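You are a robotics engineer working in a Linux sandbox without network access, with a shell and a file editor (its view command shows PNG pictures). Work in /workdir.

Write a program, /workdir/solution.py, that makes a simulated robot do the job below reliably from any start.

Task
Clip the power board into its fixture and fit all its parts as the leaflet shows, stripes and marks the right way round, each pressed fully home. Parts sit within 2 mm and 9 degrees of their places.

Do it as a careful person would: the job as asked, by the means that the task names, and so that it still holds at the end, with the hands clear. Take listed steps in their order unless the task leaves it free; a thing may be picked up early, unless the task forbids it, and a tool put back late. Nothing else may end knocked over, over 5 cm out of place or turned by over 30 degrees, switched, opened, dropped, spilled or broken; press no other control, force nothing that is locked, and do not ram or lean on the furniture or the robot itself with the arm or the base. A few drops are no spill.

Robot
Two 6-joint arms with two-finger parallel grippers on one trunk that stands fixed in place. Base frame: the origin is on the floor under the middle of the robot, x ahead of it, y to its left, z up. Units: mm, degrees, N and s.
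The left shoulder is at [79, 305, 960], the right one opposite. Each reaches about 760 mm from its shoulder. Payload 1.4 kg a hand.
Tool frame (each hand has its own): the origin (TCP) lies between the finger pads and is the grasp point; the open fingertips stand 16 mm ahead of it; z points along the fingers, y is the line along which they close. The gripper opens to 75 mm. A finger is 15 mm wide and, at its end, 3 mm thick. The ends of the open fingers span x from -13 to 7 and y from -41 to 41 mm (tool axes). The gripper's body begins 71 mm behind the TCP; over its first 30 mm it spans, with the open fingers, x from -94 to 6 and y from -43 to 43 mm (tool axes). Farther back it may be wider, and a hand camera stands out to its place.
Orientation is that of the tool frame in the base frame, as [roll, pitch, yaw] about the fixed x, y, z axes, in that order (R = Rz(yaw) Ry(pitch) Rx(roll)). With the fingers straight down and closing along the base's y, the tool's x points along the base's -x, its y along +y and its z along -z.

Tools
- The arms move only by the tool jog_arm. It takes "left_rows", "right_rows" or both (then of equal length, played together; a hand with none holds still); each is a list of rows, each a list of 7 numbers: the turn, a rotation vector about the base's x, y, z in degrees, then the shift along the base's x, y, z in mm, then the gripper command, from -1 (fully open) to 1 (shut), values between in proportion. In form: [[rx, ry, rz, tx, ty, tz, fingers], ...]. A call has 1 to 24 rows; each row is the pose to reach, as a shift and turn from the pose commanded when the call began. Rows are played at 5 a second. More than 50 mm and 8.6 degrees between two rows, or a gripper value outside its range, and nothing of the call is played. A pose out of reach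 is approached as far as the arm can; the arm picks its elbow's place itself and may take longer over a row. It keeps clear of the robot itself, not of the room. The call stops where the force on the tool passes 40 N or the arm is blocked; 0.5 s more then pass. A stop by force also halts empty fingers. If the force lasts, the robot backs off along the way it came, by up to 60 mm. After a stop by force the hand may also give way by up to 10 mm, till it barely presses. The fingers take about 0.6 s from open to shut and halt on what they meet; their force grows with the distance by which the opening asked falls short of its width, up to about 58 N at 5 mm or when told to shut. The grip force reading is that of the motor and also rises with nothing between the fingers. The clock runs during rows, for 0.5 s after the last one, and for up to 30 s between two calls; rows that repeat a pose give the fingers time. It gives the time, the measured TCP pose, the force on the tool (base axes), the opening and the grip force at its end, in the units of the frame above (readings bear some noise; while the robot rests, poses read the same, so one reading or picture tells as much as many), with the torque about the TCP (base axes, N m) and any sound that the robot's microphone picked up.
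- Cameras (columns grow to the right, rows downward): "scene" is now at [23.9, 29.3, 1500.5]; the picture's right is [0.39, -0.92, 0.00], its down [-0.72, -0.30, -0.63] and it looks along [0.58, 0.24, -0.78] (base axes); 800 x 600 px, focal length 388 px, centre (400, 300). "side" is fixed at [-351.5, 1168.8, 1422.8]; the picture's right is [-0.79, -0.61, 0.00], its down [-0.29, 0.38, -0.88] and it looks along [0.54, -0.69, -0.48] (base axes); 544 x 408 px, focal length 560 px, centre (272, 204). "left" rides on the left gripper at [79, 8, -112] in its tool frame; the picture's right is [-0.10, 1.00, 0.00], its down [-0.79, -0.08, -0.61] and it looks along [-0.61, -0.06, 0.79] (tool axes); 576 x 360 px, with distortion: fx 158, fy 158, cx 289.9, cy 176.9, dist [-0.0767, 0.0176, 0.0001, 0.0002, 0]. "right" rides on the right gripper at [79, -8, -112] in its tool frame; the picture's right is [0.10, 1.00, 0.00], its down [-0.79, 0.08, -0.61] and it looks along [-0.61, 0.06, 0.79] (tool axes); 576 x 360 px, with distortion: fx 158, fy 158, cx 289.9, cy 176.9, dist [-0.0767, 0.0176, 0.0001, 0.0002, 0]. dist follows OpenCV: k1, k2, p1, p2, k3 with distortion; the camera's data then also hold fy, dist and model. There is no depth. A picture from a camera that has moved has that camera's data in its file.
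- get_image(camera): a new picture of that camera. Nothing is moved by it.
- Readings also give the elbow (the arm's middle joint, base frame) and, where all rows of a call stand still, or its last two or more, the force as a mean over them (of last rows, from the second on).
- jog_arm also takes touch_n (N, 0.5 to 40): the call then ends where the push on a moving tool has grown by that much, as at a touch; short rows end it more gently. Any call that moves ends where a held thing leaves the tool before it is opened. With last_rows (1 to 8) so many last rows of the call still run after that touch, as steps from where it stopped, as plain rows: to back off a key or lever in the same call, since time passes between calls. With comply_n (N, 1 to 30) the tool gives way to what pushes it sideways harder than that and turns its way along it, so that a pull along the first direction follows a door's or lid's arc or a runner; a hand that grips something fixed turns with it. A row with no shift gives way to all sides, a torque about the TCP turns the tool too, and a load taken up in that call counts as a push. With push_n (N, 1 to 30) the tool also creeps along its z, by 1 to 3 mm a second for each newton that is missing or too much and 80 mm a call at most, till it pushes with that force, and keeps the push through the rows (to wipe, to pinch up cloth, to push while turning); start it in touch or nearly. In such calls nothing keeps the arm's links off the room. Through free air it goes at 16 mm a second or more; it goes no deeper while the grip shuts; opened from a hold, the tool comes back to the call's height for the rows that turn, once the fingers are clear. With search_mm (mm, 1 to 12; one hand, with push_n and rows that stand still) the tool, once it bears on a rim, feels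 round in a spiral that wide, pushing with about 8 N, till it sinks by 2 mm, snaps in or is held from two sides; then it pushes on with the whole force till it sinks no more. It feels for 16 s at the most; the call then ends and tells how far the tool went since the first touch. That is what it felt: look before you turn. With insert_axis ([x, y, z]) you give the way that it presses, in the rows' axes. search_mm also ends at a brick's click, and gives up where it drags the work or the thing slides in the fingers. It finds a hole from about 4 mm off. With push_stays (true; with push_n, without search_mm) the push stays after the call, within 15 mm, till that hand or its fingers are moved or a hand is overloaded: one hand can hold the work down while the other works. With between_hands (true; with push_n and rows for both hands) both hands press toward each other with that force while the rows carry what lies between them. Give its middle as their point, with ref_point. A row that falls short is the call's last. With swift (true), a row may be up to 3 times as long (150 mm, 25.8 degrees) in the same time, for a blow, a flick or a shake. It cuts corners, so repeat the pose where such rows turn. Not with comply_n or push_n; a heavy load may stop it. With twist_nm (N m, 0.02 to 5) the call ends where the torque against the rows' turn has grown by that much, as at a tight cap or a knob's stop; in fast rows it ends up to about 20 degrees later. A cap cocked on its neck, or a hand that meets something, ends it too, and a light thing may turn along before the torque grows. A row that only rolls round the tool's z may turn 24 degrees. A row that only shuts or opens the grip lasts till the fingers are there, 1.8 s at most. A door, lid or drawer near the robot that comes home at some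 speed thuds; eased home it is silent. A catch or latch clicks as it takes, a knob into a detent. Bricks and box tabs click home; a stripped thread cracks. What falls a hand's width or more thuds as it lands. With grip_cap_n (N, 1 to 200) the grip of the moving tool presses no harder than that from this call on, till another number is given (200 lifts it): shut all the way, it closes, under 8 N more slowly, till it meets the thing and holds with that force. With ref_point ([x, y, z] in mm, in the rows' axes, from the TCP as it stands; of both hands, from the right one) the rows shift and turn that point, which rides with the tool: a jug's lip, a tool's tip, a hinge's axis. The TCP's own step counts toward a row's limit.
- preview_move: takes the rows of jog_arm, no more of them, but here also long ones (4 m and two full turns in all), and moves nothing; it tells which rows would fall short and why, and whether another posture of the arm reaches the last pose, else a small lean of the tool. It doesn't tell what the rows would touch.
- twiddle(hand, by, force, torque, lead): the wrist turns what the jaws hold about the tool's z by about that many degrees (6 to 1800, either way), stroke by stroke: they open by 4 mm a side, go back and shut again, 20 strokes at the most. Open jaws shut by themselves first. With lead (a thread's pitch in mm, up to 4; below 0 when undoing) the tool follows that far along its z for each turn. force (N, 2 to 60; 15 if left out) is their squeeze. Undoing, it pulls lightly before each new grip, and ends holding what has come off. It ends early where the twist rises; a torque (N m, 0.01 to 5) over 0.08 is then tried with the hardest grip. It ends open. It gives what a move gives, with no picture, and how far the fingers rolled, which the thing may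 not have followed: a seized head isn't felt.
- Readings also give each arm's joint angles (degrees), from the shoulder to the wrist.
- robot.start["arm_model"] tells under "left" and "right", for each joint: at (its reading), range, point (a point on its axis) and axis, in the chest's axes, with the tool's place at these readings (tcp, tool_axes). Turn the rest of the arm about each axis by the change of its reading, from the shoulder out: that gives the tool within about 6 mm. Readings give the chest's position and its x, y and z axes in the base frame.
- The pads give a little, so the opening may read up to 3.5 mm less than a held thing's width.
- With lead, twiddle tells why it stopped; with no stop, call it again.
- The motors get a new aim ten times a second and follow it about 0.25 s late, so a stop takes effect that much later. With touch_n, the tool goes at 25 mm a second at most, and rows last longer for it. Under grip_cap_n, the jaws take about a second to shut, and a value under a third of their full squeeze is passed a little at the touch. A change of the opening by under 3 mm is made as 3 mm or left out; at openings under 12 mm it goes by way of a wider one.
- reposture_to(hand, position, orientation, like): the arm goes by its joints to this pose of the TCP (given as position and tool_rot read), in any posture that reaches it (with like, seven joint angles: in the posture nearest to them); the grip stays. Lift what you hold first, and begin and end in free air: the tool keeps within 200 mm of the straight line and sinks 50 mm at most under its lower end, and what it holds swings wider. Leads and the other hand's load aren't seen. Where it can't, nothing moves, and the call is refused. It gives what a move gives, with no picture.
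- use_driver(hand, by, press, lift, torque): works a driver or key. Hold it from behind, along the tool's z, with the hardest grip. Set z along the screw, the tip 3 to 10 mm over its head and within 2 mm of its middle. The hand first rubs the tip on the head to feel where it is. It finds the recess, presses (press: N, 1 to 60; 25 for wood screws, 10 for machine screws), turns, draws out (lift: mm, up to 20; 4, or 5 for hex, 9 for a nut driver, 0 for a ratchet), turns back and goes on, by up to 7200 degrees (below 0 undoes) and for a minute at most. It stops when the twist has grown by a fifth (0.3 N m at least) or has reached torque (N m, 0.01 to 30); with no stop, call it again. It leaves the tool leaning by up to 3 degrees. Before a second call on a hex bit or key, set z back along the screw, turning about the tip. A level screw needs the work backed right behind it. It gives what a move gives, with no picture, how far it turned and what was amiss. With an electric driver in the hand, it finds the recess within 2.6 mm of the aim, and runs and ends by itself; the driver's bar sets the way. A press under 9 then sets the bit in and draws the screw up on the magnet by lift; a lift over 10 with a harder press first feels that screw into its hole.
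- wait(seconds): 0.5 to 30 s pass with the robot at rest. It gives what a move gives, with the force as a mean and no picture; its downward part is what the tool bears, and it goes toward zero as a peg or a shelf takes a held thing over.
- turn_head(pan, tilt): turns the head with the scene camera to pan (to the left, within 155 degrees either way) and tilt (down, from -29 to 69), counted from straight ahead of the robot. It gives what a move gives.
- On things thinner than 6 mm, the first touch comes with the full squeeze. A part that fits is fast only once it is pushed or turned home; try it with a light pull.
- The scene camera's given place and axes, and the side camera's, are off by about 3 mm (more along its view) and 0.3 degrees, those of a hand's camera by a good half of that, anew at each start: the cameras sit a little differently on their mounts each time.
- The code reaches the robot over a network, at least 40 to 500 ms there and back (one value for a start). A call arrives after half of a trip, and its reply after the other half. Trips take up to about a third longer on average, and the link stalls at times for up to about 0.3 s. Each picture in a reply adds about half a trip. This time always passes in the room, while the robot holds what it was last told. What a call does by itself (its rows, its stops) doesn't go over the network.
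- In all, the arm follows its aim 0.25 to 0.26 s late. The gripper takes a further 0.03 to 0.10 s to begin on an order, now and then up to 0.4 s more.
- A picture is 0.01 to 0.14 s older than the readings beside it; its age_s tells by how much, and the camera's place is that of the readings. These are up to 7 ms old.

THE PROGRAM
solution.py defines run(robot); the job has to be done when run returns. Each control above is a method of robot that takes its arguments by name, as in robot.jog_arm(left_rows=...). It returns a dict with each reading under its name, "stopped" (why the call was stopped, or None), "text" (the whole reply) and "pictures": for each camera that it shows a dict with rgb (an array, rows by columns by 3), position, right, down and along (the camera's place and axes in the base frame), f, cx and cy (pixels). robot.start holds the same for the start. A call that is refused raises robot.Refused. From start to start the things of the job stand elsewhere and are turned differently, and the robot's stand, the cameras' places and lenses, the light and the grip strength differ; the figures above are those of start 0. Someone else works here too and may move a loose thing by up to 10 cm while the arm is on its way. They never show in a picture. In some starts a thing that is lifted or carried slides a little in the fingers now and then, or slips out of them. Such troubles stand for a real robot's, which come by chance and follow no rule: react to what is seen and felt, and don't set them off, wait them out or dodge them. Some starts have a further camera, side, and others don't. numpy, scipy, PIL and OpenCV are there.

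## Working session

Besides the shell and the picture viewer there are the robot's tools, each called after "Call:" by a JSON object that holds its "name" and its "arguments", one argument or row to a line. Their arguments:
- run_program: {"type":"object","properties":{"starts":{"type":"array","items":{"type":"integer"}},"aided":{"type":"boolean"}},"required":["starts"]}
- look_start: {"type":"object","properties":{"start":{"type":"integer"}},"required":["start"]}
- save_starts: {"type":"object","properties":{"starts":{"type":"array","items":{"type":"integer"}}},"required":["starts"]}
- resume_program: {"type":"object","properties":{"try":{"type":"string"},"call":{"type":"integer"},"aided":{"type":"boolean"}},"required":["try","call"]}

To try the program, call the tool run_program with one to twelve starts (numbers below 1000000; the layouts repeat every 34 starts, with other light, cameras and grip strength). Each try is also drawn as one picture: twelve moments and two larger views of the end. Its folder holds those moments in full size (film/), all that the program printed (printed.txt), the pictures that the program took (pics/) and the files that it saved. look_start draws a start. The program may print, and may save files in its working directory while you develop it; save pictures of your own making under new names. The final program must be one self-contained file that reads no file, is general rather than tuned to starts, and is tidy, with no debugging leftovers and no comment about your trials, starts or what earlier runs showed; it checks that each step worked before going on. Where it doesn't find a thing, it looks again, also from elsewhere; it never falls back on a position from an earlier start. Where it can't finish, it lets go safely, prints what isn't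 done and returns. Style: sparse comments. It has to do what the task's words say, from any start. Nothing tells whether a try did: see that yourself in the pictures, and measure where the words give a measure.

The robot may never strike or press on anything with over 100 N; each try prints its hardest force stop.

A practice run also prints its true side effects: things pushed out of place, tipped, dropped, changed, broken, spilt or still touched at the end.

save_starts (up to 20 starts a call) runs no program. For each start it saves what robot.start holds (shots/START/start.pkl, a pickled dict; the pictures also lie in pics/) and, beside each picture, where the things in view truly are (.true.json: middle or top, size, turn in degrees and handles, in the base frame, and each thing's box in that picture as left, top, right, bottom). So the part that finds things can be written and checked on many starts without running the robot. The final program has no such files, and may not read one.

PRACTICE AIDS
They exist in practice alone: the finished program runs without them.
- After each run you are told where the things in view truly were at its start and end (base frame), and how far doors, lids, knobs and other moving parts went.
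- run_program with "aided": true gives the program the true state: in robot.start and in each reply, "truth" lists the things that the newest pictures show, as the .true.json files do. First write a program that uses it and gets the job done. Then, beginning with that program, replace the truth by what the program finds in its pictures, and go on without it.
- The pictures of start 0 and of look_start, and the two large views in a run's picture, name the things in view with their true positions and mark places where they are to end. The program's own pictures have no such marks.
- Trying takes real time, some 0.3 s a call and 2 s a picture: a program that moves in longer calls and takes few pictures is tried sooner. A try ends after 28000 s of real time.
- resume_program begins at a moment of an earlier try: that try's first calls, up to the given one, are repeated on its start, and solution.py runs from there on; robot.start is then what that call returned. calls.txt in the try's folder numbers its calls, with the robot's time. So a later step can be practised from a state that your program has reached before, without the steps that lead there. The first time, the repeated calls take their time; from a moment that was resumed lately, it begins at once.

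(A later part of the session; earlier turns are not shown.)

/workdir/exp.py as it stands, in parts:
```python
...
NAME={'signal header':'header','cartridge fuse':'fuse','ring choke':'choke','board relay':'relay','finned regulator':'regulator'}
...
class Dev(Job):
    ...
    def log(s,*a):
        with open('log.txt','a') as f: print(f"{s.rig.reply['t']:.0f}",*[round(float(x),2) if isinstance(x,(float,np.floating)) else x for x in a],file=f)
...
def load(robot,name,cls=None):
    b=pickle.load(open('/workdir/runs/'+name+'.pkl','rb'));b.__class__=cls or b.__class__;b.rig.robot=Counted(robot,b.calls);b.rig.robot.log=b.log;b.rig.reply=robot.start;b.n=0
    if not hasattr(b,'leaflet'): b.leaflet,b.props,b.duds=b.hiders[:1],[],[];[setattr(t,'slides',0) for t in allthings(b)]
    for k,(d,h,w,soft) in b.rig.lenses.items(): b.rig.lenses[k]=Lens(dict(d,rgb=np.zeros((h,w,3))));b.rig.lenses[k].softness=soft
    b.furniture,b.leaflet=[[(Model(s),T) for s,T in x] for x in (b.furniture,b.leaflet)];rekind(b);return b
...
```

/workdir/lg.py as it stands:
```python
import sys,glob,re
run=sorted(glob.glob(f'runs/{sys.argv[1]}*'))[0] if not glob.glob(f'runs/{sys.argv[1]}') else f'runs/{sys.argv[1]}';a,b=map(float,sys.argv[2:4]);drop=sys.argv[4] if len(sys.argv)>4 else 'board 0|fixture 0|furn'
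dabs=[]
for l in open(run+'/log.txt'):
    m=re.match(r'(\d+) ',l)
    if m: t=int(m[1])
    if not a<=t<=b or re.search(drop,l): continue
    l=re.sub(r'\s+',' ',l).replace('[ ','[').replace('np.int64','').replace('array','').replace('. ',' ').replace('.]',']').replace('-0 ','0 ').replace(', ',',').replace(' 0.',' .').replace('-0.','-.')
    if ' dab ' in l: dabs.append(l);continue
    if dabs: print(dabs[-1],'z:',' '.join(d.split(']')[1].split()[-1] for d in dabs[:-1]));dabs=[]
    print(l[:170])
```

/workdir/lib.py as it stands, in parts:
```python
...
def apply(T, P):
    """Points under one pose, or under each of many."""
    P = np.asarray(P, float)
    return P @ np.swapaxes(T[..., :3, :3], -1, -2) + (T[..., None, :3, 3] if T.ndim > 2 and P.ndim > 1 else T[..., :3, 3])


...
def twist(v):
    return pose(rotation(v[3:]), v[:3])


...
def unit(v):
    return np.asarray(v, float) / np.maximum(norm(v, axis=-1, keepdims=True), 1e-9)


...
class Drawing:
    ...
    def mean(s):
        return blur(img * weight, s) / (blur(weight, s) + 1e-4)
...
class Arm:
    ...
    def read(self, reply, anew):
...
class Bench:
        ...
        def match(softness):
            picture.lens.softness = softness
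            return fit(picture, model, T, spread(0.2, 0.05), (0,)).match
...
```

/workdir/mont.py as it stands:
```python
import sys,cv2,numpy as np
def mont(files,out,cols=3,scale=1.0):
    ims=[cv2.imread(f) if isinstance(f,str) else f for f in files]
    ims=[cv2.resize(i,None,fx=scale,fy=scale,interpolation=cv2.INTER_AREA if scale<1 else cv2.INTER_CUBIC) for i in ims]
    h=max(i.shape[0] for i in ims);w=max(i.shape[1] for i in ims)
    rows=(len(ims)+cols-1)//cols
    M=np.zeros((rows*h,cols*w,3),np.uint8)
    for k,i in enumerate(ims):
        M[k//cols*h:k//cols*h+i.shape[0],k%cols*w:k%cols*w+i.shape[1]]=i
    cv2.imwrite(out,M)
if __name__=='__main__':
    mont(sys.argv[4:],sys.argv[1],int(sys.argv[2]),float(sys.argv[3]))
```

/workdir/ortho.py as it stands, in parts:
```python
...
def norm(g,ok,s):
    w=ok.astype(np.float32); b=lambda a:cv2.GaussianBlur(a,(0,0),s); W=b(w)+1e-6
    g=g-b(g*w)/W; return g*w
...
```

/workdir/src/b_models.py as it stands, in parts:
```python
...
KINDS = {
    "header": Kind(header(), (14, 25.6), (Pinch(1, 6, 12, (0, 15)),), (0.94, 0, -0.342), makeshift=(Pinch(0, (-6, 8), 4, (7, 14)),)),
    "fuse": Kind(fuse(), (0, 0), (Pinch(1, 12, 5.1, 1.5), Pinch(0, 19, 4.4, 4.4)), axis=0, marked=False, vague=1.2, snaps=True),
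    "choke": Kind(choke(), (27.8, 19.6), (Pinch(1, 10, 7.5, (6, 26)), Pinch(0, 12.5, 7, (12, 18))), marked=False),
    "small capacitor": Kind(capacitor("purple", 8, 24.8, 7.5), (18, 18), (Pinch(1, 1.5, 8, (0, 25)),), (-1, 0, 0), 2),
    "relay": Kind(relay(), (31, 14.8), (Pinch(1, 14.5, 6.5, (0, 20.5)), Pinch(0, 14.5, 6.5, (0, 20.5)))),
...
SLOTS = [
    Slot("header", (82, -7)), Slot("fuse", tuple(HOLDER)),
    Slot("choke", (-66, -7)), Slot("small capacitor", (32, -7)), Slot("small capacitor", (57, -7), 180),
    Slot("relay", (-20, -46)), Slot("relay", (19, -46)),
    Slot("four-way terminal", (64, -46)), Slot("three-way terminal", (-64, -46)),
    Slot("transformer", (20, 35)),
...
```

View /workdir/v/a.png

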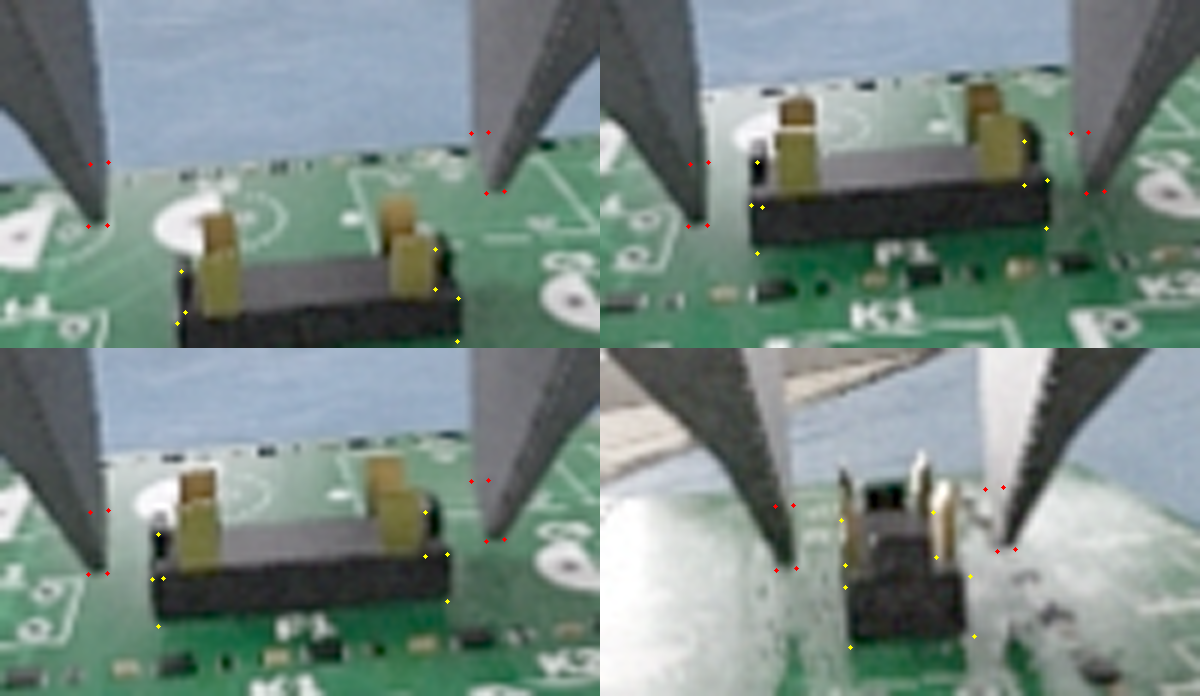

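```bash
cd /workdir; for r in 140 141 142; do echo "# $r"; t=$(grep -m1 "fuse doesn't sit" runs/046_start$r/log.txt | cut -d' ' -f1); python lg.py 046_start$r 700 $t | grep -A1 "see.* fuse" | grep -B1 "sits" | grep -v "^--" | paste - - | cut -c1-150; done
```

```text
# 140
940 see 183 l fuse .93 213 .96 |T -1 0 -1 y-180 t-11 	940 sits True 1 [-.7 -.4 1.4 -3.3 -.2 -.2] 40 
998 see 201 l fuse .97 80 .92 |T 0 0 -1 y-180 t-11 	998 sits True 1 [-.1 .1 .3 -.3 .2 -.1] 40 
1117 see 230 r fuse .84 61 .64 |T 0 0 -1 y-180 t-10 	1117 sits True 1 [0.1 .3 -1 2 -.4 .3] 40 
1276 see 279 r fuse .83 27 .82 |T 0 0 -1 y-180 t-10 	1276 sits True 1 [0 -.5 .8 1.2 1.4 -.3] 40 
1327 see 297 r fuse .93 141 .94 |T 0 0 -1 y-180 t-10 	1327 sits True 1 [-.6 -.3 1 .3 -.5 0 ] 40 
1406 see 322 r fuse .88 118 .92 |T 0 0 -1 y-180 t-10 	1406 sits False 1 [-.3 -.6 4.5 2 -.3 -.2] 40 
1410 see 326 r fuse .84 295 .92 |T 0 0 -1 y-180 t-10 	1410 sits False 1 [0.1 1.2 3.7 7.5 -.1 -.1] 40 
1411 see 328 r fuse .84 289 .92 |T 0 0 -1 y-180 t-10 	1411 sits False 1 [0.3 1.2 3.6 8.4 -.6 0 ] 40 
1427 see 330 l fuse .81 442 .94 |T 0 0 -1 y-180 t-10 	1427 sits False 1 [-1.5 .5 1.7 10.4 -.7 .4] 40 
1429 see 332 l fuse .81 399 .94 |T 0 0 -1 y-180 t-10 	1429 sits False 1 [-1.3 .4 1.7 10.7 -.5 .3] 40 
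# 141
807 see 136 r fuse .93 145 .93 |T 0 1 -1 y0 t-69 	807 sits False 1 [0.4 -.7 2.3 -1.4 1 -.2] 40 
810 see 139 r fuse .89 200 .84 |T 0 1 -1 y0 t-69 	810 sits True 1 [-.1 -.5 1 3.6 .6 .3] 40 
886 see 155 r fuse .71 100 .83 |T 0 1 -1 y0 t-69 	886 sits False 1 [-.1 -.3 .6 14.3 2.1 1 ] 40 
890 see 157 r fuse .84 344 .9 |T 0 1 -1 y0 t-69 	890 sits False 1 [1.4 .3 3.9 10.3 0 -.5] 40 
892 see 159 r fuse .82 351 .91 |T 0 1 -1 y0 t-69 	892 sits False 1 [1.5 .3 4.1 10.3 .3 -.3] 40 
908 see 161 l fuse .89 289 .94 |T 0 1 -1 y0 t-69 	908 sits True 1 [1 -.7 1.7 2.6 2.5 .7] 40 
1285 see 253 l fuse .93 174 .89 |T 0 0 -1 y0 t-68 	1285 sits True 1 [0.7 .3 .8 -1.5 .2 .6] 40 
1628 see 353 r fuse .93 133 .97 |T 0 1 -1 y0 t-68 	1628 sits False 1 [0.3 -.2 2.9 -.3 .3 .1] 40 
1638 see 358 r fuse .84 293 .88 |T 0 1 -1 y0 t-68 	1638 sits False 1 [1.8 .9 3.8 8.1 .2 .1] 40 
1641 see 360 r fuse .84 307 .88 |T 0 1 -1 y0 t-68 	1641 sits False 1 [2 1 4.2 9.1 0 -.7] 40 
1659 see 362 l fuse .92 299 .9 |T 0 1 -1 y0 t-68 	1659 sits False 1 [-1.1 .3 2 12.7 .1 -.2] 40 
1662 see 364 l fuse .89 294 .89 |T 0 1 -1 y0 t-68 	1662 sits False 1 [-1 .2 1.9 11.3 .5 -.7] 40 
# 142
919 see 177 r fuse .9 210 .95 |T 0 0 -1 y0 t-30 	919 sits True 1 [-.5 -.5 1.3 -5.2 -1.1 0 ] 40 
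1013 see 197 r fuse .81 171 .87 |T 1 0 -1 y0 t-30 	1013 sits False 1 [0.7 0 2.4 6.1 1.5 .3] 40 
1016 see 199 r fuse .95 391 .95 |T 1 0 -1 y0 t-30 	1016 sits False 1 [0.5 .6 4.6 1.3 .7 .3] 40 
1019 see 201 r fuse .79 246 .92 |T 1 0 -1 y0 t-30 	1019 sits False 1 [1.1 1 3.1 10.1 1 -.2] 40 
1037 see 203 l fuse .86 249 .89 |T 1 0 -1 y0 t-30 	1037 sits False 1 [-.4 -.3 .5 13.5 -.1 .4] 40 
1039 see 205 l fuse .84 250 .89 |T 1 0 -1 y0 t-30 	1039 sits False 1 [-.5 -.3 .6 13.3 -.3 .6] 40 
```

```bash
cd /workdir; cat > t88.py <<'E'
from vz2 import *
import re
rows={}
for R in sorted(sum([glob.glob(f'runs/{a}*') for a in sys.argv[1:]],[])):
    L=open(R+'/log.txt').read().split('\n')
    for a,l in zip(L,L[1:]):
        if m:=re.match(r'\d+ +sits (\w+) (\d+) \[(.*)\] (-?\d+)',l):
            s=re.match(r'\d+ +see (\d+) \w (.*?) ([-\d.]+) (-?\d+) ([-\d.]+) +\|T (\S+) (\S+) (\S+) y(\S+) t(\S+)',a)
            if not s: continue
            d=pickle.load(open(f'{R}/fit{int(s[1]):03d}.pkl','rb'));slot=SLOTS[int(m[2])];mid=KINDS[slot.kind].model.middle
            off=twist(np.array(m[3].split(),float)/[1,1,1,57.3,57.3,57.3]);sight=unit(apply(inv(d['T']),d['camera'][:3,3])-mid)
            good=max(abs(float(s[k])) for k in (6,7,8))<=2
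            rows.setdefault(slot.kind,[]).append((good,m[1]=='True',float(s[3]),float(s[4]),float(s[5]),off[2,3],deg(math.acos(off[2,2])),norm(np.cross(apply(off,mid)-mid,sight)),deg(math.acos(sight[2])),R[5:]+':'+s[1],a.split('|')[1]))
for k,v in rows.items():
    g=np.array([r[1:9] for r in v if r[0]],float)
    print(k,len(g),'ok',g[:,0].mean().round(2),'match',np.percentile(g[:,1],(0,5)).round(2).tolist(),'pres',np.percentile(g[:,3],(0,5)).round(2).tolist(),'z',np.percentile(g[:,4],(0,5,50,95,100)),'tilt',np.percentile(g[:,5],(50,95,100)),'aside',np.percentile(g[:,6],(50,95,100)),'ang',np.percentile(g[:,7],(5,50,95)))
    for r in v:
        if not r[0]: print('    BAD',r[1],np.array(r[2:9]),*r[9:])
E
python t88.py 046 042 | cut -c1-250; sed -n 339,406p src/b_models.py; grep -n "^def fuse" -A14 src/b_models.py
```

```text
header 23 ok 0.96 match [0.75, 0.82] pres [0.58, 0.62] z [-0.5 -0.1  0.3  1.   2.3] tilt [1.2 2.9 3.1] aside [0.3 0.6 0.6] ang [18.7 42.7 64.9]
large capacitor 6 ok 1.0 match [0.8, 0.81] pres [0.5, 0.57] z [-0.4 -0.3  0.6  1.6  1.7] tilt [1.2 2.2 2.2] aside [0.5 0.7 0.8] ang [ 9.4 42.2 52.7]
fuse 41 ok 0.44 match [0.71, 0.79] pres [0.64, 0.82] z [-1.   0.3  1.8  4.2  4.6] tilt [ 5.1 13.3 14.5] aside [0.8 1.4 3.4] ang [16.9 44.  61. ]
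small capacitor 43 ok 0.91 match [0.56, 0.6] pres [0.56, 0.64] z [-2.3 -1.8  0.   1.1  2.3] tilt [2.1 5.5 6.3] aside [0.7 1.3 1.8] ang [27.1 41.1 53.7]
four-way terminal 8 ok 1.0 match [0.83, 0.83] pres [0.9, 0.9] z [0.1 0.1 0.6 1.5 1.5] tilt [1.2 2.8 3.2] aside [0.2 0.6 0.6] ang [33.5 46.5 66.8]
three-way terminal 8 ok 0.88 match [0.78, 0.78] pres [0.08, 0.2] z [-1.2 -1.1 -0.1  1.1  1.5] tilt [2.  5.7 5.7] aside [0.6 1.1 1.1] ang [36.8 51.4 61.2]
transformer 5 ok 1.0 match [0.81, 0.82] pres [0.86, 0.87] z [-1.8 -1.7 -0.8 -0.   0. ] tilt [0.7 1.2 1.3] aside [0.4 0.9 0.9] ang [30.8 51.4 55.5]
choke 21 ok 0.71 match [0.55, 0.63] pres [0.51, 0.54] z [-1.4 -0.9  0.1  2.6  2.8] tilt [ 2.   8.6 10.8] aside [0.7 1.2 1.3] ang [23.3 50.4 67.1]
relay 21 ok 0.95 match [0.76, 0.78] pres [0.44, 0.47] z [-2.2 -2.  -0.8  0.3  2.7] tilt [2.3 4.2 5. ] aside [0.7 1.3 1.5] ang [20.9 42.8 61.6]
    BAD False [   0.3 -107.     0.2   -2.5    9.6    1.3   16.1] 046_start140:394 T -3 -17 1 y0 t0
    BAD False [   0.4 -316.     0.4   -1.     1.1    2.2   41.7] 046_start140:398 T -4 -20 1 y0 t-1
    BAD False [   0.3 -297.     0.4   -1.3    1.8    2.4   42.9] 046_start140:400 T -4 -21 1 y0 t0
    BAD False [   0.3 -197.    -0.5    1.1   14.9    1.2   44.2] 046_start140:402 T -6 -30 1 y0 t0
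    BAD False [   0.3 -199.    -0.5    2.3   21.4    1.    41.5] 046_start140:404 T -6 -30 1 y0 t0
    BAD False [  0.4 -48.   -0.    4.9   6.8   3.2  38. ] 046_start140:612 T -26 -23 -3 y13 t-43
    BAD False [   0.3 -237.    -0.1    5.7   10.     1.1   52.7] 046_start140:616 T -26 -23 -3 y13 t-43
    BAD False [   0.4 -254.    -0.1    5.6   10.7    1.3   52.6] 046_start140:618 T -26 -23 -3 y13 t-43
    BAD False [   0.4 -135.    -0.1    0.7    6.3    1.5   42.6] 046_start140:620 T -26 -23 -3 y13 t-43
    BAD False [   0.4 -186.    -0.2    6.6    4.8    0.8   51.3] 046_start140:622 T -26 -23 -3 y13 t-43
regulator 4 ok 0.75 match [0.69, 0.69] pres [0.4, 0.42] z [-1.9 -1.7 -0.6  0.1  0.2] tilt [ 3.7 12.1 13.3] aside [1.  1.7 1.8] ang [13.7 50.  58.5]
    snaps: bool = False
    weight: float = 0.1

    @cached_property
    def ends(self):
        box = self.model.box
        return Pinch(2 if self.axis is None else self.axis, *zip(box.centre - box.half, box.centre + box.half))

    @property
    def shiny(self):
        return self.model.solids[0].paint in SHINY

    def spins(self, step):
        return [np.eye(4)] if self.axis is None else list(pose(about(self.axis, rad(np.arange(0, 360, step)))))

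    @cached_property
    def alike(self):
        """Turns that change nothing."""
        return np.array([np.eye(4)] if self.marked else [pose(rz(a)) @ S for a in (0, math.pi) for S in self.spins(15)])

    @cached_property
    def flips(self):
        """Turns that leave the bulk as it is, but not the marks or the pins."""
        centre = pose(None, self.model.middle)
        halves = [np.eye(4)] + [pose(about(k, math.pi)) for k in (range(3) if self.axis is None else (0,))]
        turns = [centre @ H @ S @ inv(centre) for H in halves for S in self.spins(30)]
        return [T for T in turns if angle(T, self.alike).min() > 1]

    @cached_property
    def rests(self):
        """The ways in which the part can lie on a level, the likeliest first."""
        downs = []
        for down in [S[:3, :3] @ self.down for S in self.spins(45)] + [*np.eye(3), *-np.eye(3)] * (self.axis != 0):
            if all((self.alike[:, :3, :3] @ other @ down).max() < 0.9 for other in downs):
                downs.append(down)
        return [self.model.resting(down) for down in downs]

    @cached_property
    def steady(self):
        """The rests on which it doesn't topple."""
        ways = rz(rad(np.arange(0, 360, 10)))[:, :, 0]
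        feet = [P[P[:, 2] < 0.6] for P in (apply(T, self.model.hull) for T in self.rests)]
        return [T for T, P in zip(self.rests, feet) if ((P @ ways.T).max(0).min() > 1.5 if self.axis is None else abs(T[2, self.axis]) < 0.1)]

    def oddity(self, T):
        """From 0 for the likeliest way to lie to 1 for one that needs a prop."""
        tilts = [deg(math.acos(min(rest[2, :3] @ T[2, :3], 1))) for rest in self.steady]
        return min((min(tilts) / 16) ** 2 + 0.3 * (np.argmin(tilts) > 0), 1) if self.axis is None else 0


@dataclass
class Slot:
    kind: str
    place: tuple
    turn: int = 0

    @property
    def seat(self):
        return pose(rz(rad(self.turn)), (*self.place, 13.5 * (self.kind == "fuse")))

    @property
    def entry(self):
        """Where the hand lets go: the fuse is laid on its clips."""
        return shifted(self.seat, 6 * UP * (self.kind == "fuse"))

    def holes(self):
        return [apply(self.seat, leg)[:2] for leg in KINDS[self.kind].model.legs]

179:def fuse():
180-    def marks(P, N, paints):
181-        mark(paints, np.abs(P[:, 0]) > 9.7, "alloy")
182-        mark(paints, np.abs(P[:, 0]) > 11.5, "chrome")
183-    return Model([Solid("white", 19, 5, 5, 0)], marks)
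184-
185-
186-INK_STEP = 0.25
187-HOLDER = np.array([-16.0, -7.0])
188-
189-
190-def silkscreen():
191-    """How much white there is on the board, as a picture."""
192-    k = 4 / INK_STEP
193-    img = np.zeros((int(130 * k), int(200 * k)), np.uint8)
```

```bash
cd /workdir; python lg.py 046_start140 1327 1410 'board 0|fixture 0|furn|weigh' | cut -c1-150 | head -40; echo ...;  python lg.py 046_start140 1430 2000 'board 0|fixture 0|furn|weigh|see|shift|press' | cut -c1-150 | head -60
```

```text
1327 see 294 r relay .85 186 .91 |T 1 1 1 y-1 t0 
1327 sits True 5 [0.3 -.1 -.4 1.9 -.2 .1] 138 
1327 see 295 r small cap .88 106 .9 |T 0 1 0 y7 t0 
1327 sits True 4 [-.3 .3 .3 -.1 -.9 .1] 107 
1327 see 296 r small cap .89 134 .9 |T 0 1 0 y2 t0 
1327 sits True 3 [-.8 .2 0 .2 .3 .1] 138 
1327 see 297 r fuse .93 141 .94 |T 0 0 -1 y-180 t-10 
1327 sits True 1 [-.6 -.3 1 .3 -.5 0 ] 40 
1327 see 298 r header .91 167 .94 |T 0 1 -1 y-1 t0 
1327 sits True 0 [-.2 -.1 .4 .9 -.2 0 ] 194 
1327 see 299 r choke .82 101 .84 |T 1 1 0 y0 t0 
1327 sits True 2 [-.6 -.6 -.2 .1 1.3 -.1] 40 
1327 == 14 fit the relay call 673 cpu 339 MB 271 
1331 see 300 r relay .89 275 .81 [0 1 0 1 -1 2] |T -1 0 -1 y1 t2 
1331 plan relay inf None None 
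1340 see 301 r relay .92 122 .61 [0 -1 0 0 0 0] |T -2 1 -1 y0 t2 
1343 see 302 r relay .8 -13 .21 [0 0 0 0 0 0] |T -2 1 -1 y0 t2 
1346 seize right True 28.5 29 [-.3 0 0 0 -.1 -.1] 
1347 see 303 r relay .84 85 .6 [0 0 0 -1 0 1] |T -1 0 -1 y0 t2 
1356 see 304 r relay .91 148 .62 [0 0 0 -2 2 0] |T -1 0 0 y1 t2 
1361 see 305 r relay .83 143 .86 [-1 2 0 3 0 1] |T 0 -2 0 y2 t2 
1361 plan relay .4 right ((13),([3.1,0 ,24.3,179.4,0 ,-14.9])) 
1366 see 306 r relay .88 110 .75 [1 0 0 0 0 -2] |T -1 -1 0 y0 t2 
1367 see 307 r relay .84 49 .71 [0 0 0 0 0 0] |T -1 -1 0 y0 t3 
1372 seize right True 12.0 13 [0 .5 0 0 0 -.1] 
1383 see 310 l relay .78 156 .55 [2 1 -1 0 -2 0] |T 0 0 -1 y0 t0 
1383 see 311 r relay .49 -18 .82 [1 0 0 0 0 1] |T 0 0 -1 y0 t1 
1383 see 312 r relay .83 -7 .81 [1 0 0 0 0 1] |T 0 0 -1 y0 t1 
1383 gauged [2.1 -.2 24.5 178.6 -.3 -18.4] moved [1.8 .4 -.8 .4 -2.1 .1] 
1383 plan relay .12 inf None 
1392 see 314 r relay .83 45 .79 |T 0 -1 -1 y0 t-1 
1392 see 315 r relay .79 42 .8 |T 0 -1 -1 y0 t-1 
1392 shift 1.12 
1401 dab 2 [0.3 .1 0 ] [1.6 .1 0 -1.2] 4.18  z: 4.2
1406 see 319 r relay .9 145 .75 |T 0 1 1 y0 t0 
1406 sits True 6 [0.2 .6 -1.7 2.7 .1 -.3] 131 
1406 see 320 r small cap .82 130 .75 |T 0 1 0 y7 t0 
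1406 sits True 4 [-.7 1.4 -1.8 3.2 2.8 -.8] 130 
1406 see 321 r small cap .95 170 .78 |T 0 1 0 y2 t0 
1406 sits True 3 [-.2 -.5 1.1 .1 -.1 0 ] 175 
...
1434 plan fuse 1.7 left ((38),([0 ,-.4,14.7,-125.2,125.2,4.4])) 
1443 seize left False 51.9 38 [0 0 0 0 0 0] 
1445 TROUBLE the fuse is not where it was @fit_part.fetch.pick 
1461 belongs 
1461 ident 338 [510.2 136.1] 
1470 ident 339 [510.2 136.1] 
1490 belongs 
1490 ident 341 [467.8 -34.5] 
1499 belongs 
1499 ident 342 [467.8 -34.5] 
1505 ident 343 [436.2 -44.2] 
1517 ident 344 [436.2 -44.2] 
1538 ident 346 [446.7 56.5] header 311 m0.79 p0.94 | fuse 473 m0.88 p0.94 | 
1547 ident 347 [446.7 56.5] fuse 253 m0.86 p0.89 | 
1553 ident 350 [432.9 76.8] fuse 565 m0.92 p0.93 | 
1562 plan fuse 1.63 left ((38),([0 ,-.5,13.5,-127.2,-127.2,-.2])) 
1572 seize left False 51.9 0 [0 0 0 0 0 0] 
1574 TROUBLE the fuse is not where it was @fit_part.fetch.pick 
1588 ident 355 [510.5 135.7] 
1596 ident 356 [510.5 135.7] 
1617 belongs 
1617 ident 358 [469.9 -33.4] 
1626 belongs 
1626 belongs 
1626 ident 359 [469.9 -33.4] 
1626 ?? ['left hand would fall short: row 20,21,22,23,24 (row 20: the arm would meet the other arm; short by 9.0 mm and 3.0 degrees; another posture o
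1626 ?? ['left hand would fall short: row 20,21,22,23,24 (row 20: the arm would meet the other arm; short by 10.0 mm and 3.0 degrees; another posture 
1626 ?? ['left hand would fall short: row 19,20,21,22,23,24 (row 19: the arm would meet the other arm; short by 19.0 mm and 8.0 degrees; another postu
1626 ?? ['left hand would fall short: row 21,22,23,24 (row 21: the arm would meet the other arm; short by 20.0 mm and 4.0 degrees; another posture of 
1626 ?? ['left hand would fall short: row 20,21,22,23,24 (row 20: the arm would meet the other arm; short by 28.0 mm and 8.0 degrees; another posture 
1626 ?? ['left hand would fall short: row 20,21,22,23,24 (row 20: the arm would meet the other arm; short by 15.0 mm and 4.0 degrees; another posture 
1626 ?? ['left hand would fall short: row 19,20,21,22,23,24 (row 19: the arm would meet the other arm; short by 16.0 mm and 5.0 degrees; another postu
1626 ?? ['left hand would fall short: row 20,21,22,23,24 (row 20: the arm would meet the other arm; short by 39.0 mm and 11.0 degrees; another posture
1650 ident 361 [447.6 57.2] header 361 m0.83 p0.96 | fuse 524 m0.88 p0.95 | 
1664 ident 362 [447.6 57.2] fuse 245 m0.83 p0.90 | 
1671 plan fuse 2.07 left ((38),([0 ,2.8,14 ,124.1,124.1,-6.8])) 
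1682 seize left True 39.9 38 [-2.8 0 0 0 .9 -.2] 
1688 !! ['heard: pop'] 
1721 gauged [-.4 -3.9 16.4 -121.2 -122.2 -13.3] moved [0.2 .9 -2.2 -17.7 1 -.5] 
1721 plan fuse .25 inf None 
1756 dab 99 [0.1 -.1 0 ] [0.1 -.1 0 ] True  z: .6 .8 .6 .1
1762 !! ['heard: snap'] 
1768 sits True 1 [0.3 -.7 2.1 -2.9 -.5 .2] 40 
1768 sits True 4 [0.8 -.7 .5 -.7 -1.9 0 ] 159 
1768 sits True 3 [-.5 -.5 -1.4 -2.1 .3 .2] 213 
1768 sits True 0 [-.5 -.2 .7 .2 -.4 -.2] 282 
1768 sits False 5 [1.7 -1.6 -2.5 -8.8 -3.9 -1.3] 206 
1768 sits True 6 [-1.6 -.4 .3 -1.8 3.8 1.1] 285 
1768 sits True 2 [0.2 -1.9 1.3 -2 .3 .7] 40 
1771 sits False 5 [-1.9 -.4 -1 -.7 -.8 3.6] 206 
1773 sits False 5 [-2.1 -.4 -1.3 -1.8 .4 3.5] 206 
1773 ?? ['right hand would fall short: row 16,17,18,19,20,21,22,23,24 (row 16: the arm would meet the other arm; short by 24.0 mm and 2.0 degrees; no 
1773 ?? ['right hand would fall short: row 15,16,17,18,19,20,21,22,23,24 (row 15: the arm would meet the other arm; short by 25.0 mm and 2.0 degrees; 
1773 ?? ['right hand would fall short: row 15,16,17,18,19,20,21,22,23,24 (row 15: the arm would meet the other arm; short by 12.0 mm and 1.0 degrees; 
1773 ?? ['right hand would fall short: row 15,16,17,18,19,20,21,22,23,24 (row 15: the arm would meet the other arm; short by 15.0 mm and 2.0 degrees; 
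1773 ?? ['right hand would fall short: row 15,16,17,18,19,20,21,22,23,24 (row 15: the arm would meet the other arm; short by 40.0 mm and 3.0 degrees; 
1773 ?? ['right hand would fall short: row 16,17,18,19,20,21,22,23,24 (row 16: the arm would meet the other arm; short by 32.0 mm and .0 degrees; no c
1773 ?? ['right hand would fall short: row 15,16,17,18,19,20,21,22,23,24 (row 15: the arm would meet the other arm; short by 14.0 mm and 1.0 degrees; 
1773 ?? ['right hand would fall short: row 15,16,17,18,19,20,21,22,23,24 (row 15: the arm would meet the other arm; short by 12.0 mm and 1.0 degrees; 
1785 sits False 5 [0.2 -3.6 1.1 -14.4 4 3.7] 206 
```

```bash
cd /workdir; python lg.py 046_start142 477 625 'board 0|fixture 0|furn|weigh|shift|press' | cut -c1-150 | head -40; python lg.py 046_start138 696 1140 'board 0|fixture 0|furn|weigh|shift|press|belongs' | cut -c1-150 | head -50; grep "==" runs/046_start142/log.txt | sed -n 9,10p;  grep "==" runs/046_start138/log.txt | sed -n 10,11p
```

```text
477 clip (109,28) right 90.35 
477 == 7 look round call 213 cpu 92 MB 272 
493 ident 72 [397.1 -336.8] four-way 2491 m0.87 p0.99 | 
505 ident 73 [372.3 -105.2] large ca 1193 m0.67 p0.97 | 
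517 ident 74 [673.2 -145.1] transfor 1815 m0.71 p0.94 | 
524 ident 75 [702.4 -166.9] header 153 m0.76 p0.32 | 
524 ident 76 [702.4 -166.9] header 172 m0.76 p0.77 | 
538 ident 77 [557.8 -197.1] fuse 237 m0.80 p0.74 | small ca 460 m0.77 p0.76 | 
547 ident 78 [362.5 -195.4] header 826 m0.94 p0.97 | fuse 340 m0.96 p0.94 | 
556 ident 79 [362.5 -195.4] header 765 m0.93 p0.87 | fuse 298 m0.70 p0.43 | 
565 ident 80 [634.3 -73.9] relay 477 m0.84 p0.84 | 
579 ident 81 [624.9 47.2] large ca 1292 m0.67 p0.89 | 
590 ident 82 [521.6 137.7] three-wa 971 m0.85 p0.92 | 
597 ident 83 [315.3 117.1] choke 728 m0.86 p0.94 | 
597 == 8 fit the header call 240 cpu 166 MB 272 
605 see 84 r header .76 41 .89 [3 -2 0 1 0 5] |T 473 30 11 y57 t109 
607 see 85 r header .83 42 .89 [3 -1 0 0 0 -1] |T 470 30 11 y57 t109 
611 see 86 r header .39 -72 .13 [0 0 0 0 0 0] |T 470 30 11 y57 t109 
611 see 87 r header .87 27 .88 [0 0 0 0 0 0] |T 470 30 11 y57 t109 
611 ident 88 [834 -170.9] regulato 270 m0.77 p0.56 | header 128 m0.79 p0.89 | 
611 plan header inf None None 
611 TROUBLE no hand can get at the header @fit_part.fetch.set_aside 
620 see 89 r header .86 23 .87 [-13 6 -2 0 0 -3] |T 484 32 13 y60 t109 
696 see 116 l header .94 290 .97 |T 0 -1 0 y1 t0 
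696 sits True 0 [-1.1 -.1 .3 -.5 .6 -.2] 58 
696 == 9 fit the fuse call 261 cpu 260 MB 263 
700 see 117 r fuse .48 -107 -.02 [0 0 0 0 0 0] |T -95 -534 -15 y-74 t20 
700 see 118 r fuse .49 -106 -.01 [0 0 0 0 0 0] |T -95 -534 -15 y-74 t20 
700 ident 119 [257.3 -423.2] fuse 193 m0.73 p0.79 | 
711 see 120 r fuse .27 -81 .01 [0 0 0 0 0 0] |T -67 -429 -13 y-170 t41 
711 see 121 r fuse .0 0 .0 [0 0 0 0 0 0] |T -67 -429 -13 y-170 t41 
711 ident 122 [284.1 -318.2] 
717 see 123 r fuse .18 -71 .06 [0 0 0 0 0 0] |T -67 -429 -13 y-170 t41 
717 see 124 r fuse -.06 -75 .43 [0 0 0 0 0 0] |T -67 -429 -13 y-170 t41 
717 ident 125 [284.1 -318.2] 
717 TROUBLE the fuse is not where it was @fill.fit_part.check 
741 ident 127 [495.3 172.5] 
754 ident 128 [495.3 172.5] 
763 ident 129 [331.2 68.1] 
773 ident 130 [331.2 68.1] fuse 124 m0.72 p0.89 | 
779 see 131 l fuse .5 28 .79 [2 19 -13 13 -4 2] |T 7 -80 -21 y13 t35 
783 see 132 l fuse .74 135 .89 [-7 0 10 1 8 -8] |T 13 -72 -14 y2 t31 
783 plan fuse inf None None 
805 see 133 l fuse .45 48 -.83 [0 0 0 0 0 0] |T 35 -72 -14 y2 t31 
805 see 134 l fuse .42 46 -.74 [0 0 0 0 0 0] |T 35 -72 -14 y2 t31 
805 ident 135 [385 39.6] 
814 see 136 l fuse .43 55 -.67 [0 0 0 0 0 0] |T 35 -72 -14 y2 t31 
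814 see 137 l fuse .47 66 -.86 [0 0 0 0 0 0] |T 35 -72 -14 y2 t31 
814 ident 138 [385 39.6] 
814 TROUBLE the fuse is not where it was @set_aside.shove.check 
838 ident 140 [495.4 172.3] 
851 ident 141 [495.4 172.3] 
860 ident 142 [330.8 66.6] 
867 ident 143 [330.8 66.6] 
884 ident 145 [385.4 -357.8] 
895 ident 146 [385.4 -357.8] 
905 ident 147 [483.5 12.6] 
914 ident 148 [483.5 12.6] 
926 ident 150 [216.1 257.7] fuse 267 m0.87 p0.77 | 
937 see 151 l fuse .64 -42 .34 [0 0 0 0 0 0] |T -150 156 -18 y18 t4 
937 see 152 l fuse .48 -30 .26 [0 0 0 0 0 0] |T -150 156 -18 y18 t4 
937 ident 153 [199 266.7] 
949 see 154 l fuse .84 7 .18 [0 0 0 0 0 0] |T -150 156 -18 y18 t4 
949 see 155 l fuse .68 -21 .26 [0 0 0 0 0 0] |T -150 156 -18 y18 t4 
949 ident 156 [199 266.7] 
949 TROUBLE the fuse is not where it was @fill.fit_part.check 
978 ident 158 [494.8 172.3] 
992 ident 159 [494.8 172.3] 
1006 ident 161 [480.8 48.3] 
1012 ident 162 [480.8 48.3] 
1018 ident 163 [482.7 12.4] 
1024 ident 164 [482.7 12.4] 
1031 ident 165 [385.8 -358.6] 
597 == 8 fit the header call 240 cpu 166 MB 272
676 == 9 fit the fuse call 274 cpu 209 MB 272
696 == 9 fit the fuse call 261 cpu 260 MB 263
1146 == 10 fit the choke call 375 cpu 525 MB 274
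```

```bash
cd /workdir; cat > t89.py <<'E'
from vz2 import *
import re
T,F={},{}
for R in sorted(sum([glob.glob(f'runs/{a}*') for a in sys.argv[1:]],[])):
    if not os.path.exists(R+'/log.txt'): continue
    for l in open(R+'/log.txt'):
        if m:=re.match(r'\d+ ident (\d+) \[.*?\] (.*)',l):
            d=pickle.load(open(f'{R}/fit{int(m[1]):03d}.pkl','rb'))
            es=[re.match(r' ?(.*) (\d+) m(\S+) p(\S+)',e) for e in m[2].split('|')[:-1]]
            if not es: continue
            near_=[NAME.get(t['name'],t['name']) for t in d['true'] if norm(np.array(t['centre'][:2])-d['place'][:2])<32]
            top=max(float(e[2]) for e in es)
            for e in es:
                n=next(k for k in KINDS if k.startswith(e[1].strip()))
                size=ConvexHull(KINDS[n].model.hull).area*(158/norm(d['place']-d['camera'][:3,3]))**1.5
                if n in near_: T.setdefault(n,[]).append(float(e[2])/size)
                elif float(e[2])==top: F.setdefault(n,[]).append((round(float(e[2])/size,2),R[6:8]+R[14:]+':'+m[1]))
np.set_printoptions(precision=2)
for k in T: print(k,len(T[k]),np.percentile(T[k],(0,5,15,50,90)),'FALSE',*[f'{a}@{b}' for a,b in sorted(F.get(k,[]))[::-1][:14]])
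E
python t89.py 040 041 042 046
```

```text
relay 45 [0.12 0.15 0.19 0.27 0.37] FALSE 0.4@46139:20 0.25@46139:21
small capacitor 46 [0.14 0.16 0.2  0.28 0.35] FALSE
fuse 34 [0.14 0.19 0.23 0.31 0.4 ] FALSE 0.36@4025:118 0.36@4024:674 0.36@4024:453 0.35@46142:265 0.33@4024:570 0.32@4024:359 0.32@4024:303 0.31@4024:789 0.3@46142:264 0.29@4024:748 0.29@4024:742 0.29@4024:489 0.28@4024:308 0.25@46141:418
large capacitor 61 [0.08 0.13 0.2  0.28 0.37] FALSE 0.56@400:695 0.44@400:479 0.32@4022:745 0.31@400:605 0.28@4110:230 0.24@403:707 0.24@400:658 0.17@4024:659 0.17@4024:390 0.16@4024:497 0.13@4024:194 0.12@4024:731 0.11@4024:790 0.11@4024:473
three-way terminal 17 [0.31 0.31 0.32 0.35 0.43] FALSE
four-way terminal 20 [0.22 0.43 0.47 0.51 0.64] FALSE 0.16@4024:447 0.15@4024:720
regulator 18 [0.16 0.19 0.22 0.37 0.54] FALSE 0.19@4024:663 0.19@4024:394 0.15@4024:584 0.14@4024:204 0.14@4024:200 0.12@4024:253 0.12@4024:202 0.1@46142:88
header 41 [0.2  0.25 0.35 0.44 0.53] FALSE 0.39@4024:474 0.39@4024:321 0.38@4024:666 0.38@4024:589 0.37@4024:746 0.37@4024:397 0.37@4024:395 0.36@4024:749 0.36@4024:250 0.36@4024:240 0.35@4024:664 0.35@4024:307 0.34@4024:730 0.34@4024:472
transformer 18 [0.26 0.28 0.31 0.37 0.49] FALSE 0.17@4024:180
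choke 17 [0.13 0.14 0.16 0.2  0.33] FALSE 0.11@4024:393 0.1@4024:662 0.07@4017:833 0.07@4017:830
```

```bash
cd /workdir; rm -f v/*; ls runs/046_start138/odd*| tr '\n' ' ' | sed 's/runs.046_start138.//g'; cat > t90.py <<'E'
import cv2,numpy as np,sys
from mont import mont
r='runs/'+sys.argv[1]+'/';x,y=map(float,sys.argv[2:4]);ims=[]
for n in sys.argv[4:]:
    i=cv2.imread(r+f'odd{int(n):03d}.jpg');u=int(420-y/2);v=int(210-(x-500)/2)
    j=cv2.resize(np.hstack([i[v-40:v+40,u-60:u+60],i[420+v-40:420+v+40,u-60:u+60]]),None,fx=2.5,fy=2.5,interpolation=cv2.INTER_CUBIC);cv2.putText(j,n,(2,12),0,.45,(0,255,255),1);ims.append(j)
mont(ims,'v/a.png',2,1)
E
python t90.py 046_start138 347 111 $(ls runs/046_start138/odd* | head -6 | sed 's/.*odd0*//;s/.jpg//')
```

```text
odd001.jpg odd042.jpg odd067.jpg odd126.jpg odd139.jpg odd144.jpg odd149.jpg odd157.jpg odd160.jpg 
```

View /workdir/v/a.png

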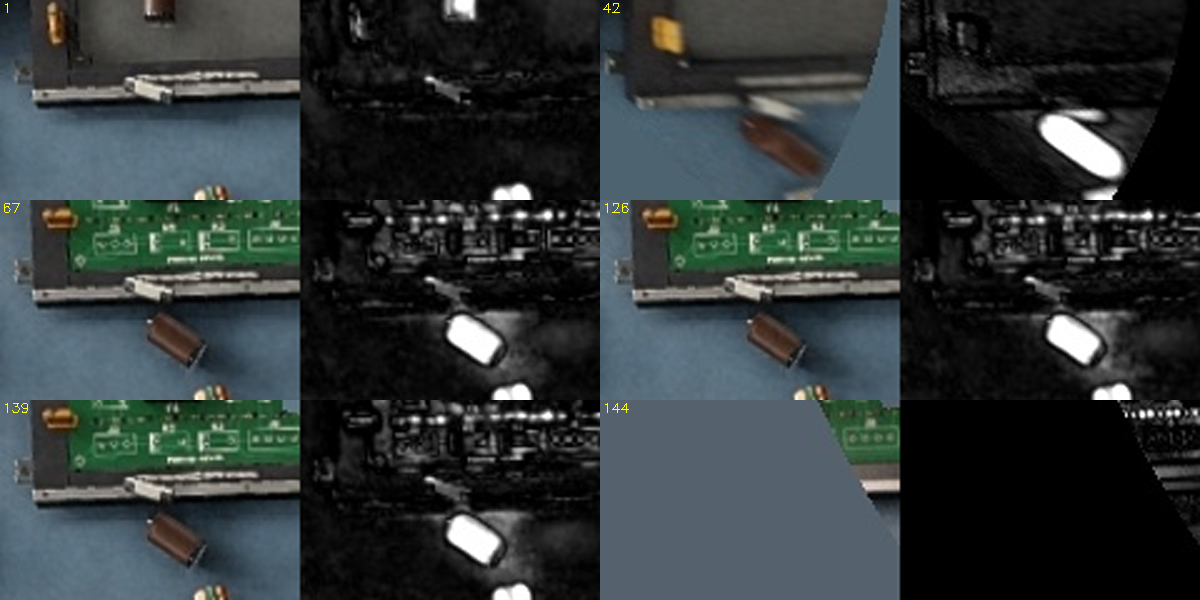

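```bash
cd /workdir; sed -i 's/\[:14\]/[:9]/' t89.py; python t89.py 042 046 | grep -o "^[a-z -]*\|FALSE.*" | paste - -; ls runs/*/scene001.pkl | sed 's/runs.//;s/.scene001.pkl//;s/_start/:/' | tr '\n' ' '; sed -n 301,428p src/c_vision.py; cat dev.py | head -40
```

```text
relay 	FALSE 0.4@46139:20 0.25@46139:21
small capacitor 	FALSE
four-way terminal 	FALSE
large capacitor 	FALSE
regulator 	FALSE 0.1@46142:88
header 	FALSE 0.29@428:109 0.26@4212:82 0.22@428:117 0.21@4212:89 0.19@46140:18 0.19@4212:94 0.16@46142:227 0.16@46141:410 0.16@428:123
fuse 	FALSE 0.35@46142:265 0.3@46142:264 0.25@46141:418 0.24@46141:564 0.24@428:107 0.23@46141:458 0.22@46141:555 0.22@46141:503 0.22@46141:373
three-way terminal 	FALSE
transformer 	FALSE
choke 	FALSE
029:17 036:0 036:17 036:22 036:7 038:13 038:15 038:18 038:2 038:23 038:24 038:25 038:26 038:3 038:4 038:9 039:0 039:2 039:22 040:0 040:10 040:13 040:17 040:22 040:24 040:25 040:3 040:7 040:9 041:10 041:13 041:17 041:7 041:9 042:12 042:13 042:2 042:8 044:126 044:24 044:58 044:92 045:12 045:24 045:58 046:136 046:137 046:138 046:139 046:140 046:141 046:142 046:143 def squash(img):
    return img / np.sqrt((img * img).sum(2, keepdims=True) + 150)


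def shades(rgb):
    """Two channels of hue, which light and shadow leave alone, and a weak one of brightness."""
    r, g, b = np.moveaxis(np.asarray(rgb, np.float32), -1, 0)
    total = np.maximum(r + g + b, 0) + 45
    return np.stack([230 * (r - g) / total, 135 * (r + g - 2 * b) / total, 32 * np.log(total)], -1)


def correlate(img, template):
    return cv2.matchTemplate(img, template.astype(np.float32), cv2.TM_CCORR)


class Search:
    """Tries many poses of a thing around one place in a picture."""

    def __init__(self, picture, place, size, reach, normal=UP):
        self.picture, self.lens, self.normal = picture, picture.lens, normal
        centre = apply(inv(picture.camera), place)
        self.box = u0, v0, u1, v1 = self.lens.window(pose(None, centre), Solid("black", *[size + reach] * 2, min(size / 3, 15)), 6)
        self.usable = min(u1 - u0, v1 - v0) > 16
        if not self.usable:
            return
        per_mm = self.lens.f / centre[2]
        self.scale = np.clip(min(0.05 * size, 4) * per_mm, 0.4, 4)
        self.reach = int(reach * per_mm) + 1
        self.seen = seen = picture.rgb[v0:v1, u0:u1].astype(np.float32)
        free = ~grow(nearest(picture, self.box) < centre[2] + size / 2, 1)
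        self.ground = np.median(seen[free] if free.any() else seen.reshape(-1, 3), 0)
        self.light = np.clip(self.ground.sum() / 280, 0.6, 1.2)
        free = free.astype(np.float32)[..., None]
        self.wide = 2.2 + 2 * self.scale
        self.pad = int(size * per_mm)
        self.target = np.pad(squash(band(shades(seen), free, self.scale, self.wide)) * free, [[self.pad], [self.pad], [0]])
        self.free = np.pad(free[..., 0], self.pad)

    def gains(self, drawing, up, cut):
        drawn = drawing.layers @ drawing.colours(up, self.ground / self.light) * self.light + (1 - drawing.cover[..., None]) * self.ground
        drawn = shades(blur(drawn, self.lens.softness))
        template = squash(blur(drawn, self.scale) - blur(drawn, self.wide))
        template *= (grow(drawing.cover > 0, 2) * (1 - np.minimum(blur(drawing.layers @ GLITTER[drawing.groups // 6], 1.5), 0.8)))[..., None]
        return 2 * correlate(self.target[cut], template) - 0.8 * correlate(self.free[cut], (template * template).sum(2))

    def score(self, model, T):
        """How much of the picture the model explains near T, and the pose shifted along the plane to where it does."""
        C = inv(self.picture.camera) @ T
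        box = u0, v0, u1, v1 = self.lens.window(C, model.box, int(self.wide))
        corner, size = np.array([u0 - self.box[0], v0 - self.box[1]]) + self.pad, np.array([u1 - u0, v1 - v0])
        lo, hi = np.maximum(corner - self.reach, 0), np.minimum(corner + size + self.reach, self.free.shape[::-1])
        cut = np.s_[lo[1]:hi[1], lo[0]:hi[0]]
        if size.min() < 6 or (hi - lo < size).any():
            return -1e9, T
        drawing = Drawing(self.lens, model, C, box, 1)
        if not len(drawing.groups):
            return -1e9, T
        _, best, _, spot = cv2.minMaxLoc(self.gains(drawing, T[2, :3], cut))
        middle = apply(T, model.middle)
        uv = self.picture.project(middle) + spot + lo - corner
        return best, shifted(T, self.picture.on_plane(uv, middle, self.normal) - middle)

    def climb(self, model, gain, T, axes):
        """Turns a pose about some of the world's axes as long as that helps."""
        for step in rad((12, 12, 6)):
            for axis in axes:
                tries = [self.score(model, turned(T, about(axis, a), apply(T, model.middle))) for a in (-step, step)]
                gain, T = max([(gain, T)] + tries, key=lambda g: g[0])
        return gain, T

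    def best(self, model, poses, keep, least=0):
        """The best poses that differ from each other."""
        found = []
        for gain, T in sorted((self.score(model, T) for T in poses) if self.usable else [], key=lambda g: -g[0]):
            if gain > least and len(found) < keep and all(angle(T, other) > 35 for _, other in found):
                found.append((gain, T))
        return found


def unlike(seen, colour):
    """From 0 where shades are those of a colour in light, shadow or glare, to 1 where they are far from it."""
    least = np.float32(1)
    for light, glare in itertools.product((0.3, 0.45, 0.65, 0.9, 1.25), (0, 15, 45)):
        tone = shades(light * colour + glare)
        least = np.minimum(least, ((seen - tone) ** 2).sum(-1) / (17 + 0.25 * norm(tone[:2])) ** 2 + glare / 120)
    return least


class Sieve(Search):
    """A search for small parts, which also counts the area that has their colours rather than the ground's."""

    def __init__(self, picture, place, reach, flats, on_table):
        super().__init__(picture, place, 30, reach)
        if not self.usable:
            return
        self.hues, self.known = shades(blur(self.seen, 0.8)), {}
        rays, eye = self.lens.rays(self.box) @ picture.camera[:3, :3].T, picture.camera[:3, 3]
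        spots = eye + rays * (place[2] - eye[2]) / np.minimum(rays[..., 2:], -0.01)
        bare = on_table(spots.reshape(-1, 3)).reshape(rays.shape[:2]) & ~grow(np.isfinite(nearest(picture, self.box)), 3)
        self.strange = unlike(self.hues, COLOURS[PAINT["table"]]) * bare
        around = shades(cv2.medianBlur(self.seen.astype(np.uint8), 2 * min(int(1.35 * self.pad), 100) + 1))
        self.strange = np.minimum(self.strange, ((self.hues - around) ** 2).sum(2) / 13 ** 2)
        for model, T in flats:
            for paint in {solid.paint for solid in model.solids if solid.half.max() > 5}:
                piece = Model([solid for solid in model.solids if solid.paint == paint])
                cover = grow(np.isfinite(nearest(replace(picture, others=[(piece, T)]), self.box)), self.pad // 4)
                self.strange[cover] = np.minimum(self.strange[cover], unlike(self.hues[cover], COLOURS[paint]))

    def evidence(self, paint):
        if paint not in self.known:
            favour = 0.6 * self.strange if paint == PAINT["chrome"] else self.strange - unlike(self.hues, COLOURS[paint])
            self.known[paint] = np.pad(favour.clip(-0.15 if paint in SHINY else -1), self.pad) * self.free
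        return self.known[paint]

    def gains(self, drawing, up, cut):
        total, ring = 0.5 * super().gains(drawing, up, cut), grow(drawing.cover > 0, 5) & ~grow(drawing.cover > 0, 1)
        for paint in np.unique(drawing.groups // 6):
            layer = drawing.layers[..., drawing.groups // 6 == paint].sum(2)
            if (share := layer.sum() / drawing.cover.sum()) > 0.04:
                total += correlate(self.evidence(paint)[cut], layer)
            if share > 0.3:
                total -= correlate(self.evidence(paint)[cut].clip(0), share * ring)
        return total


def lying(rests, place, level, step=20):
    """Poses of a thing at rest on a level."""
    return [pose(rz(yaw), [*place[:2], level]) @ rest for rest in rests for yaw in rad(np.arange(0, 360, step))]
import numpy as np,time,json,pickle,math
from kin import *
np.set_printoptions(precision=2,suppress=True,linewidth=200)
def pose(r,h): return T_(RR(r[h+'_tool_rot']),r[h+'_position'])
class Bot:
    def __init__(s,robot):
        s.r=robot; s.last=robot.start; s.cmd={h:pose(s.last,h) for h in SIDE}; s.g={h:-1 for h in SIDE}; s.shots=[]
    def T(s,h): return pose(s.last,h)
    def q(s,h): return ik(h,s.T(h))
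    def rows(s,h,Ts,**kw):
        T0=s.cmd[h]
        rows=[[*map(float,Rot.from_matrix(T[:3,:3]@T0[:3,:3].T).as_rotvec(degrees=True)),*map(float,T[:3,3]-T0[:3,3]),s.g[h]] for T in Ts]
        s.last=s.r.jog_arm(**{h+'_rows':rows},**kw); s.cmd[h]=Ts[-1]
        s.ok=True
        if 'now the measured one' in s.last['text'] or 'out of reach' in s.last['text']: s.cmd[h]=s.T(h); s.ok=False
        extra=[l for l in s.last['text'].split('\n') if l.split(':')[0] not in s.r.start and 'joints allow' not in l and 'stops so far' not in l and 'mean force' not in l]
        if extra: print('  TXT',extra)
        return s.last
    def line(s,h,T,step=35,hold=0,**kw):
        T0=s.cmd[h]; rv=Rot.from_matrix(T[:3,:3]@T0[:3,:3].T).as_rotvec(); d=T[:3,3]-T0[:3,3]
        n=int(max(1,np.ceil(np.linalg.norm(d)/step),np.ceil(np.degrees(np.linalg.norm(rv))/8)))
        Ts=[T_(Rot.from_rotvec(rv*k/n).as_matrix()@T0[:3,:3],T0[:3,3]+d*k/n) for k in range(1,n+1)]+[T]*hold
        for k in range(0,len(Ts),24): r=s.rows(h,Ts[k:k+24],**kw)
        return r
    def joint(s,h,T,hold=0):
        q0=ik(h,s.cmd[h]); q1=ik(h,T); assert margin(q1)>0,('unreachable',T[:3,3],margin(q1))
        for n in range(1,100):
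            Ts=[fkq(h,q0+(q1-q0)*k/n) for k in range(n+1)]
            if all(np.linalg.norm(a[:3,3]-b[:3,3])<45 and Rot.from_matrix(a[:3,:3].T@b[:3,:3]).magnitude()<.14 for a,b in zip(Ts,Ts[1:])): break
        Ts=Ts[1:]+[T]*hold
        for k in range(0,len(Ts),24):
            r=s.rows(h,Ts[k:k+24])
            if not s.ok: break
        return r
    def err(s,h): return np.degrees(ik(h,s.cmd[h])-s.q(h))
    def shot(s,cam,tag=''):
        r=s.r.get_image(camera=cam); p=dict(r['pictures'][cam]); p.update(cam=cam,tag=tag,truth=r.get('truth'),read={k:v for k,v in s.last.items() if k not in('pictures','text','truth')}); s.shots.append(p); return p
    def save(s): pickle.dump(s.shots,open('shots.pkl','wb'))

def camtool(h,cam,yaw,lean,roll=0):
```

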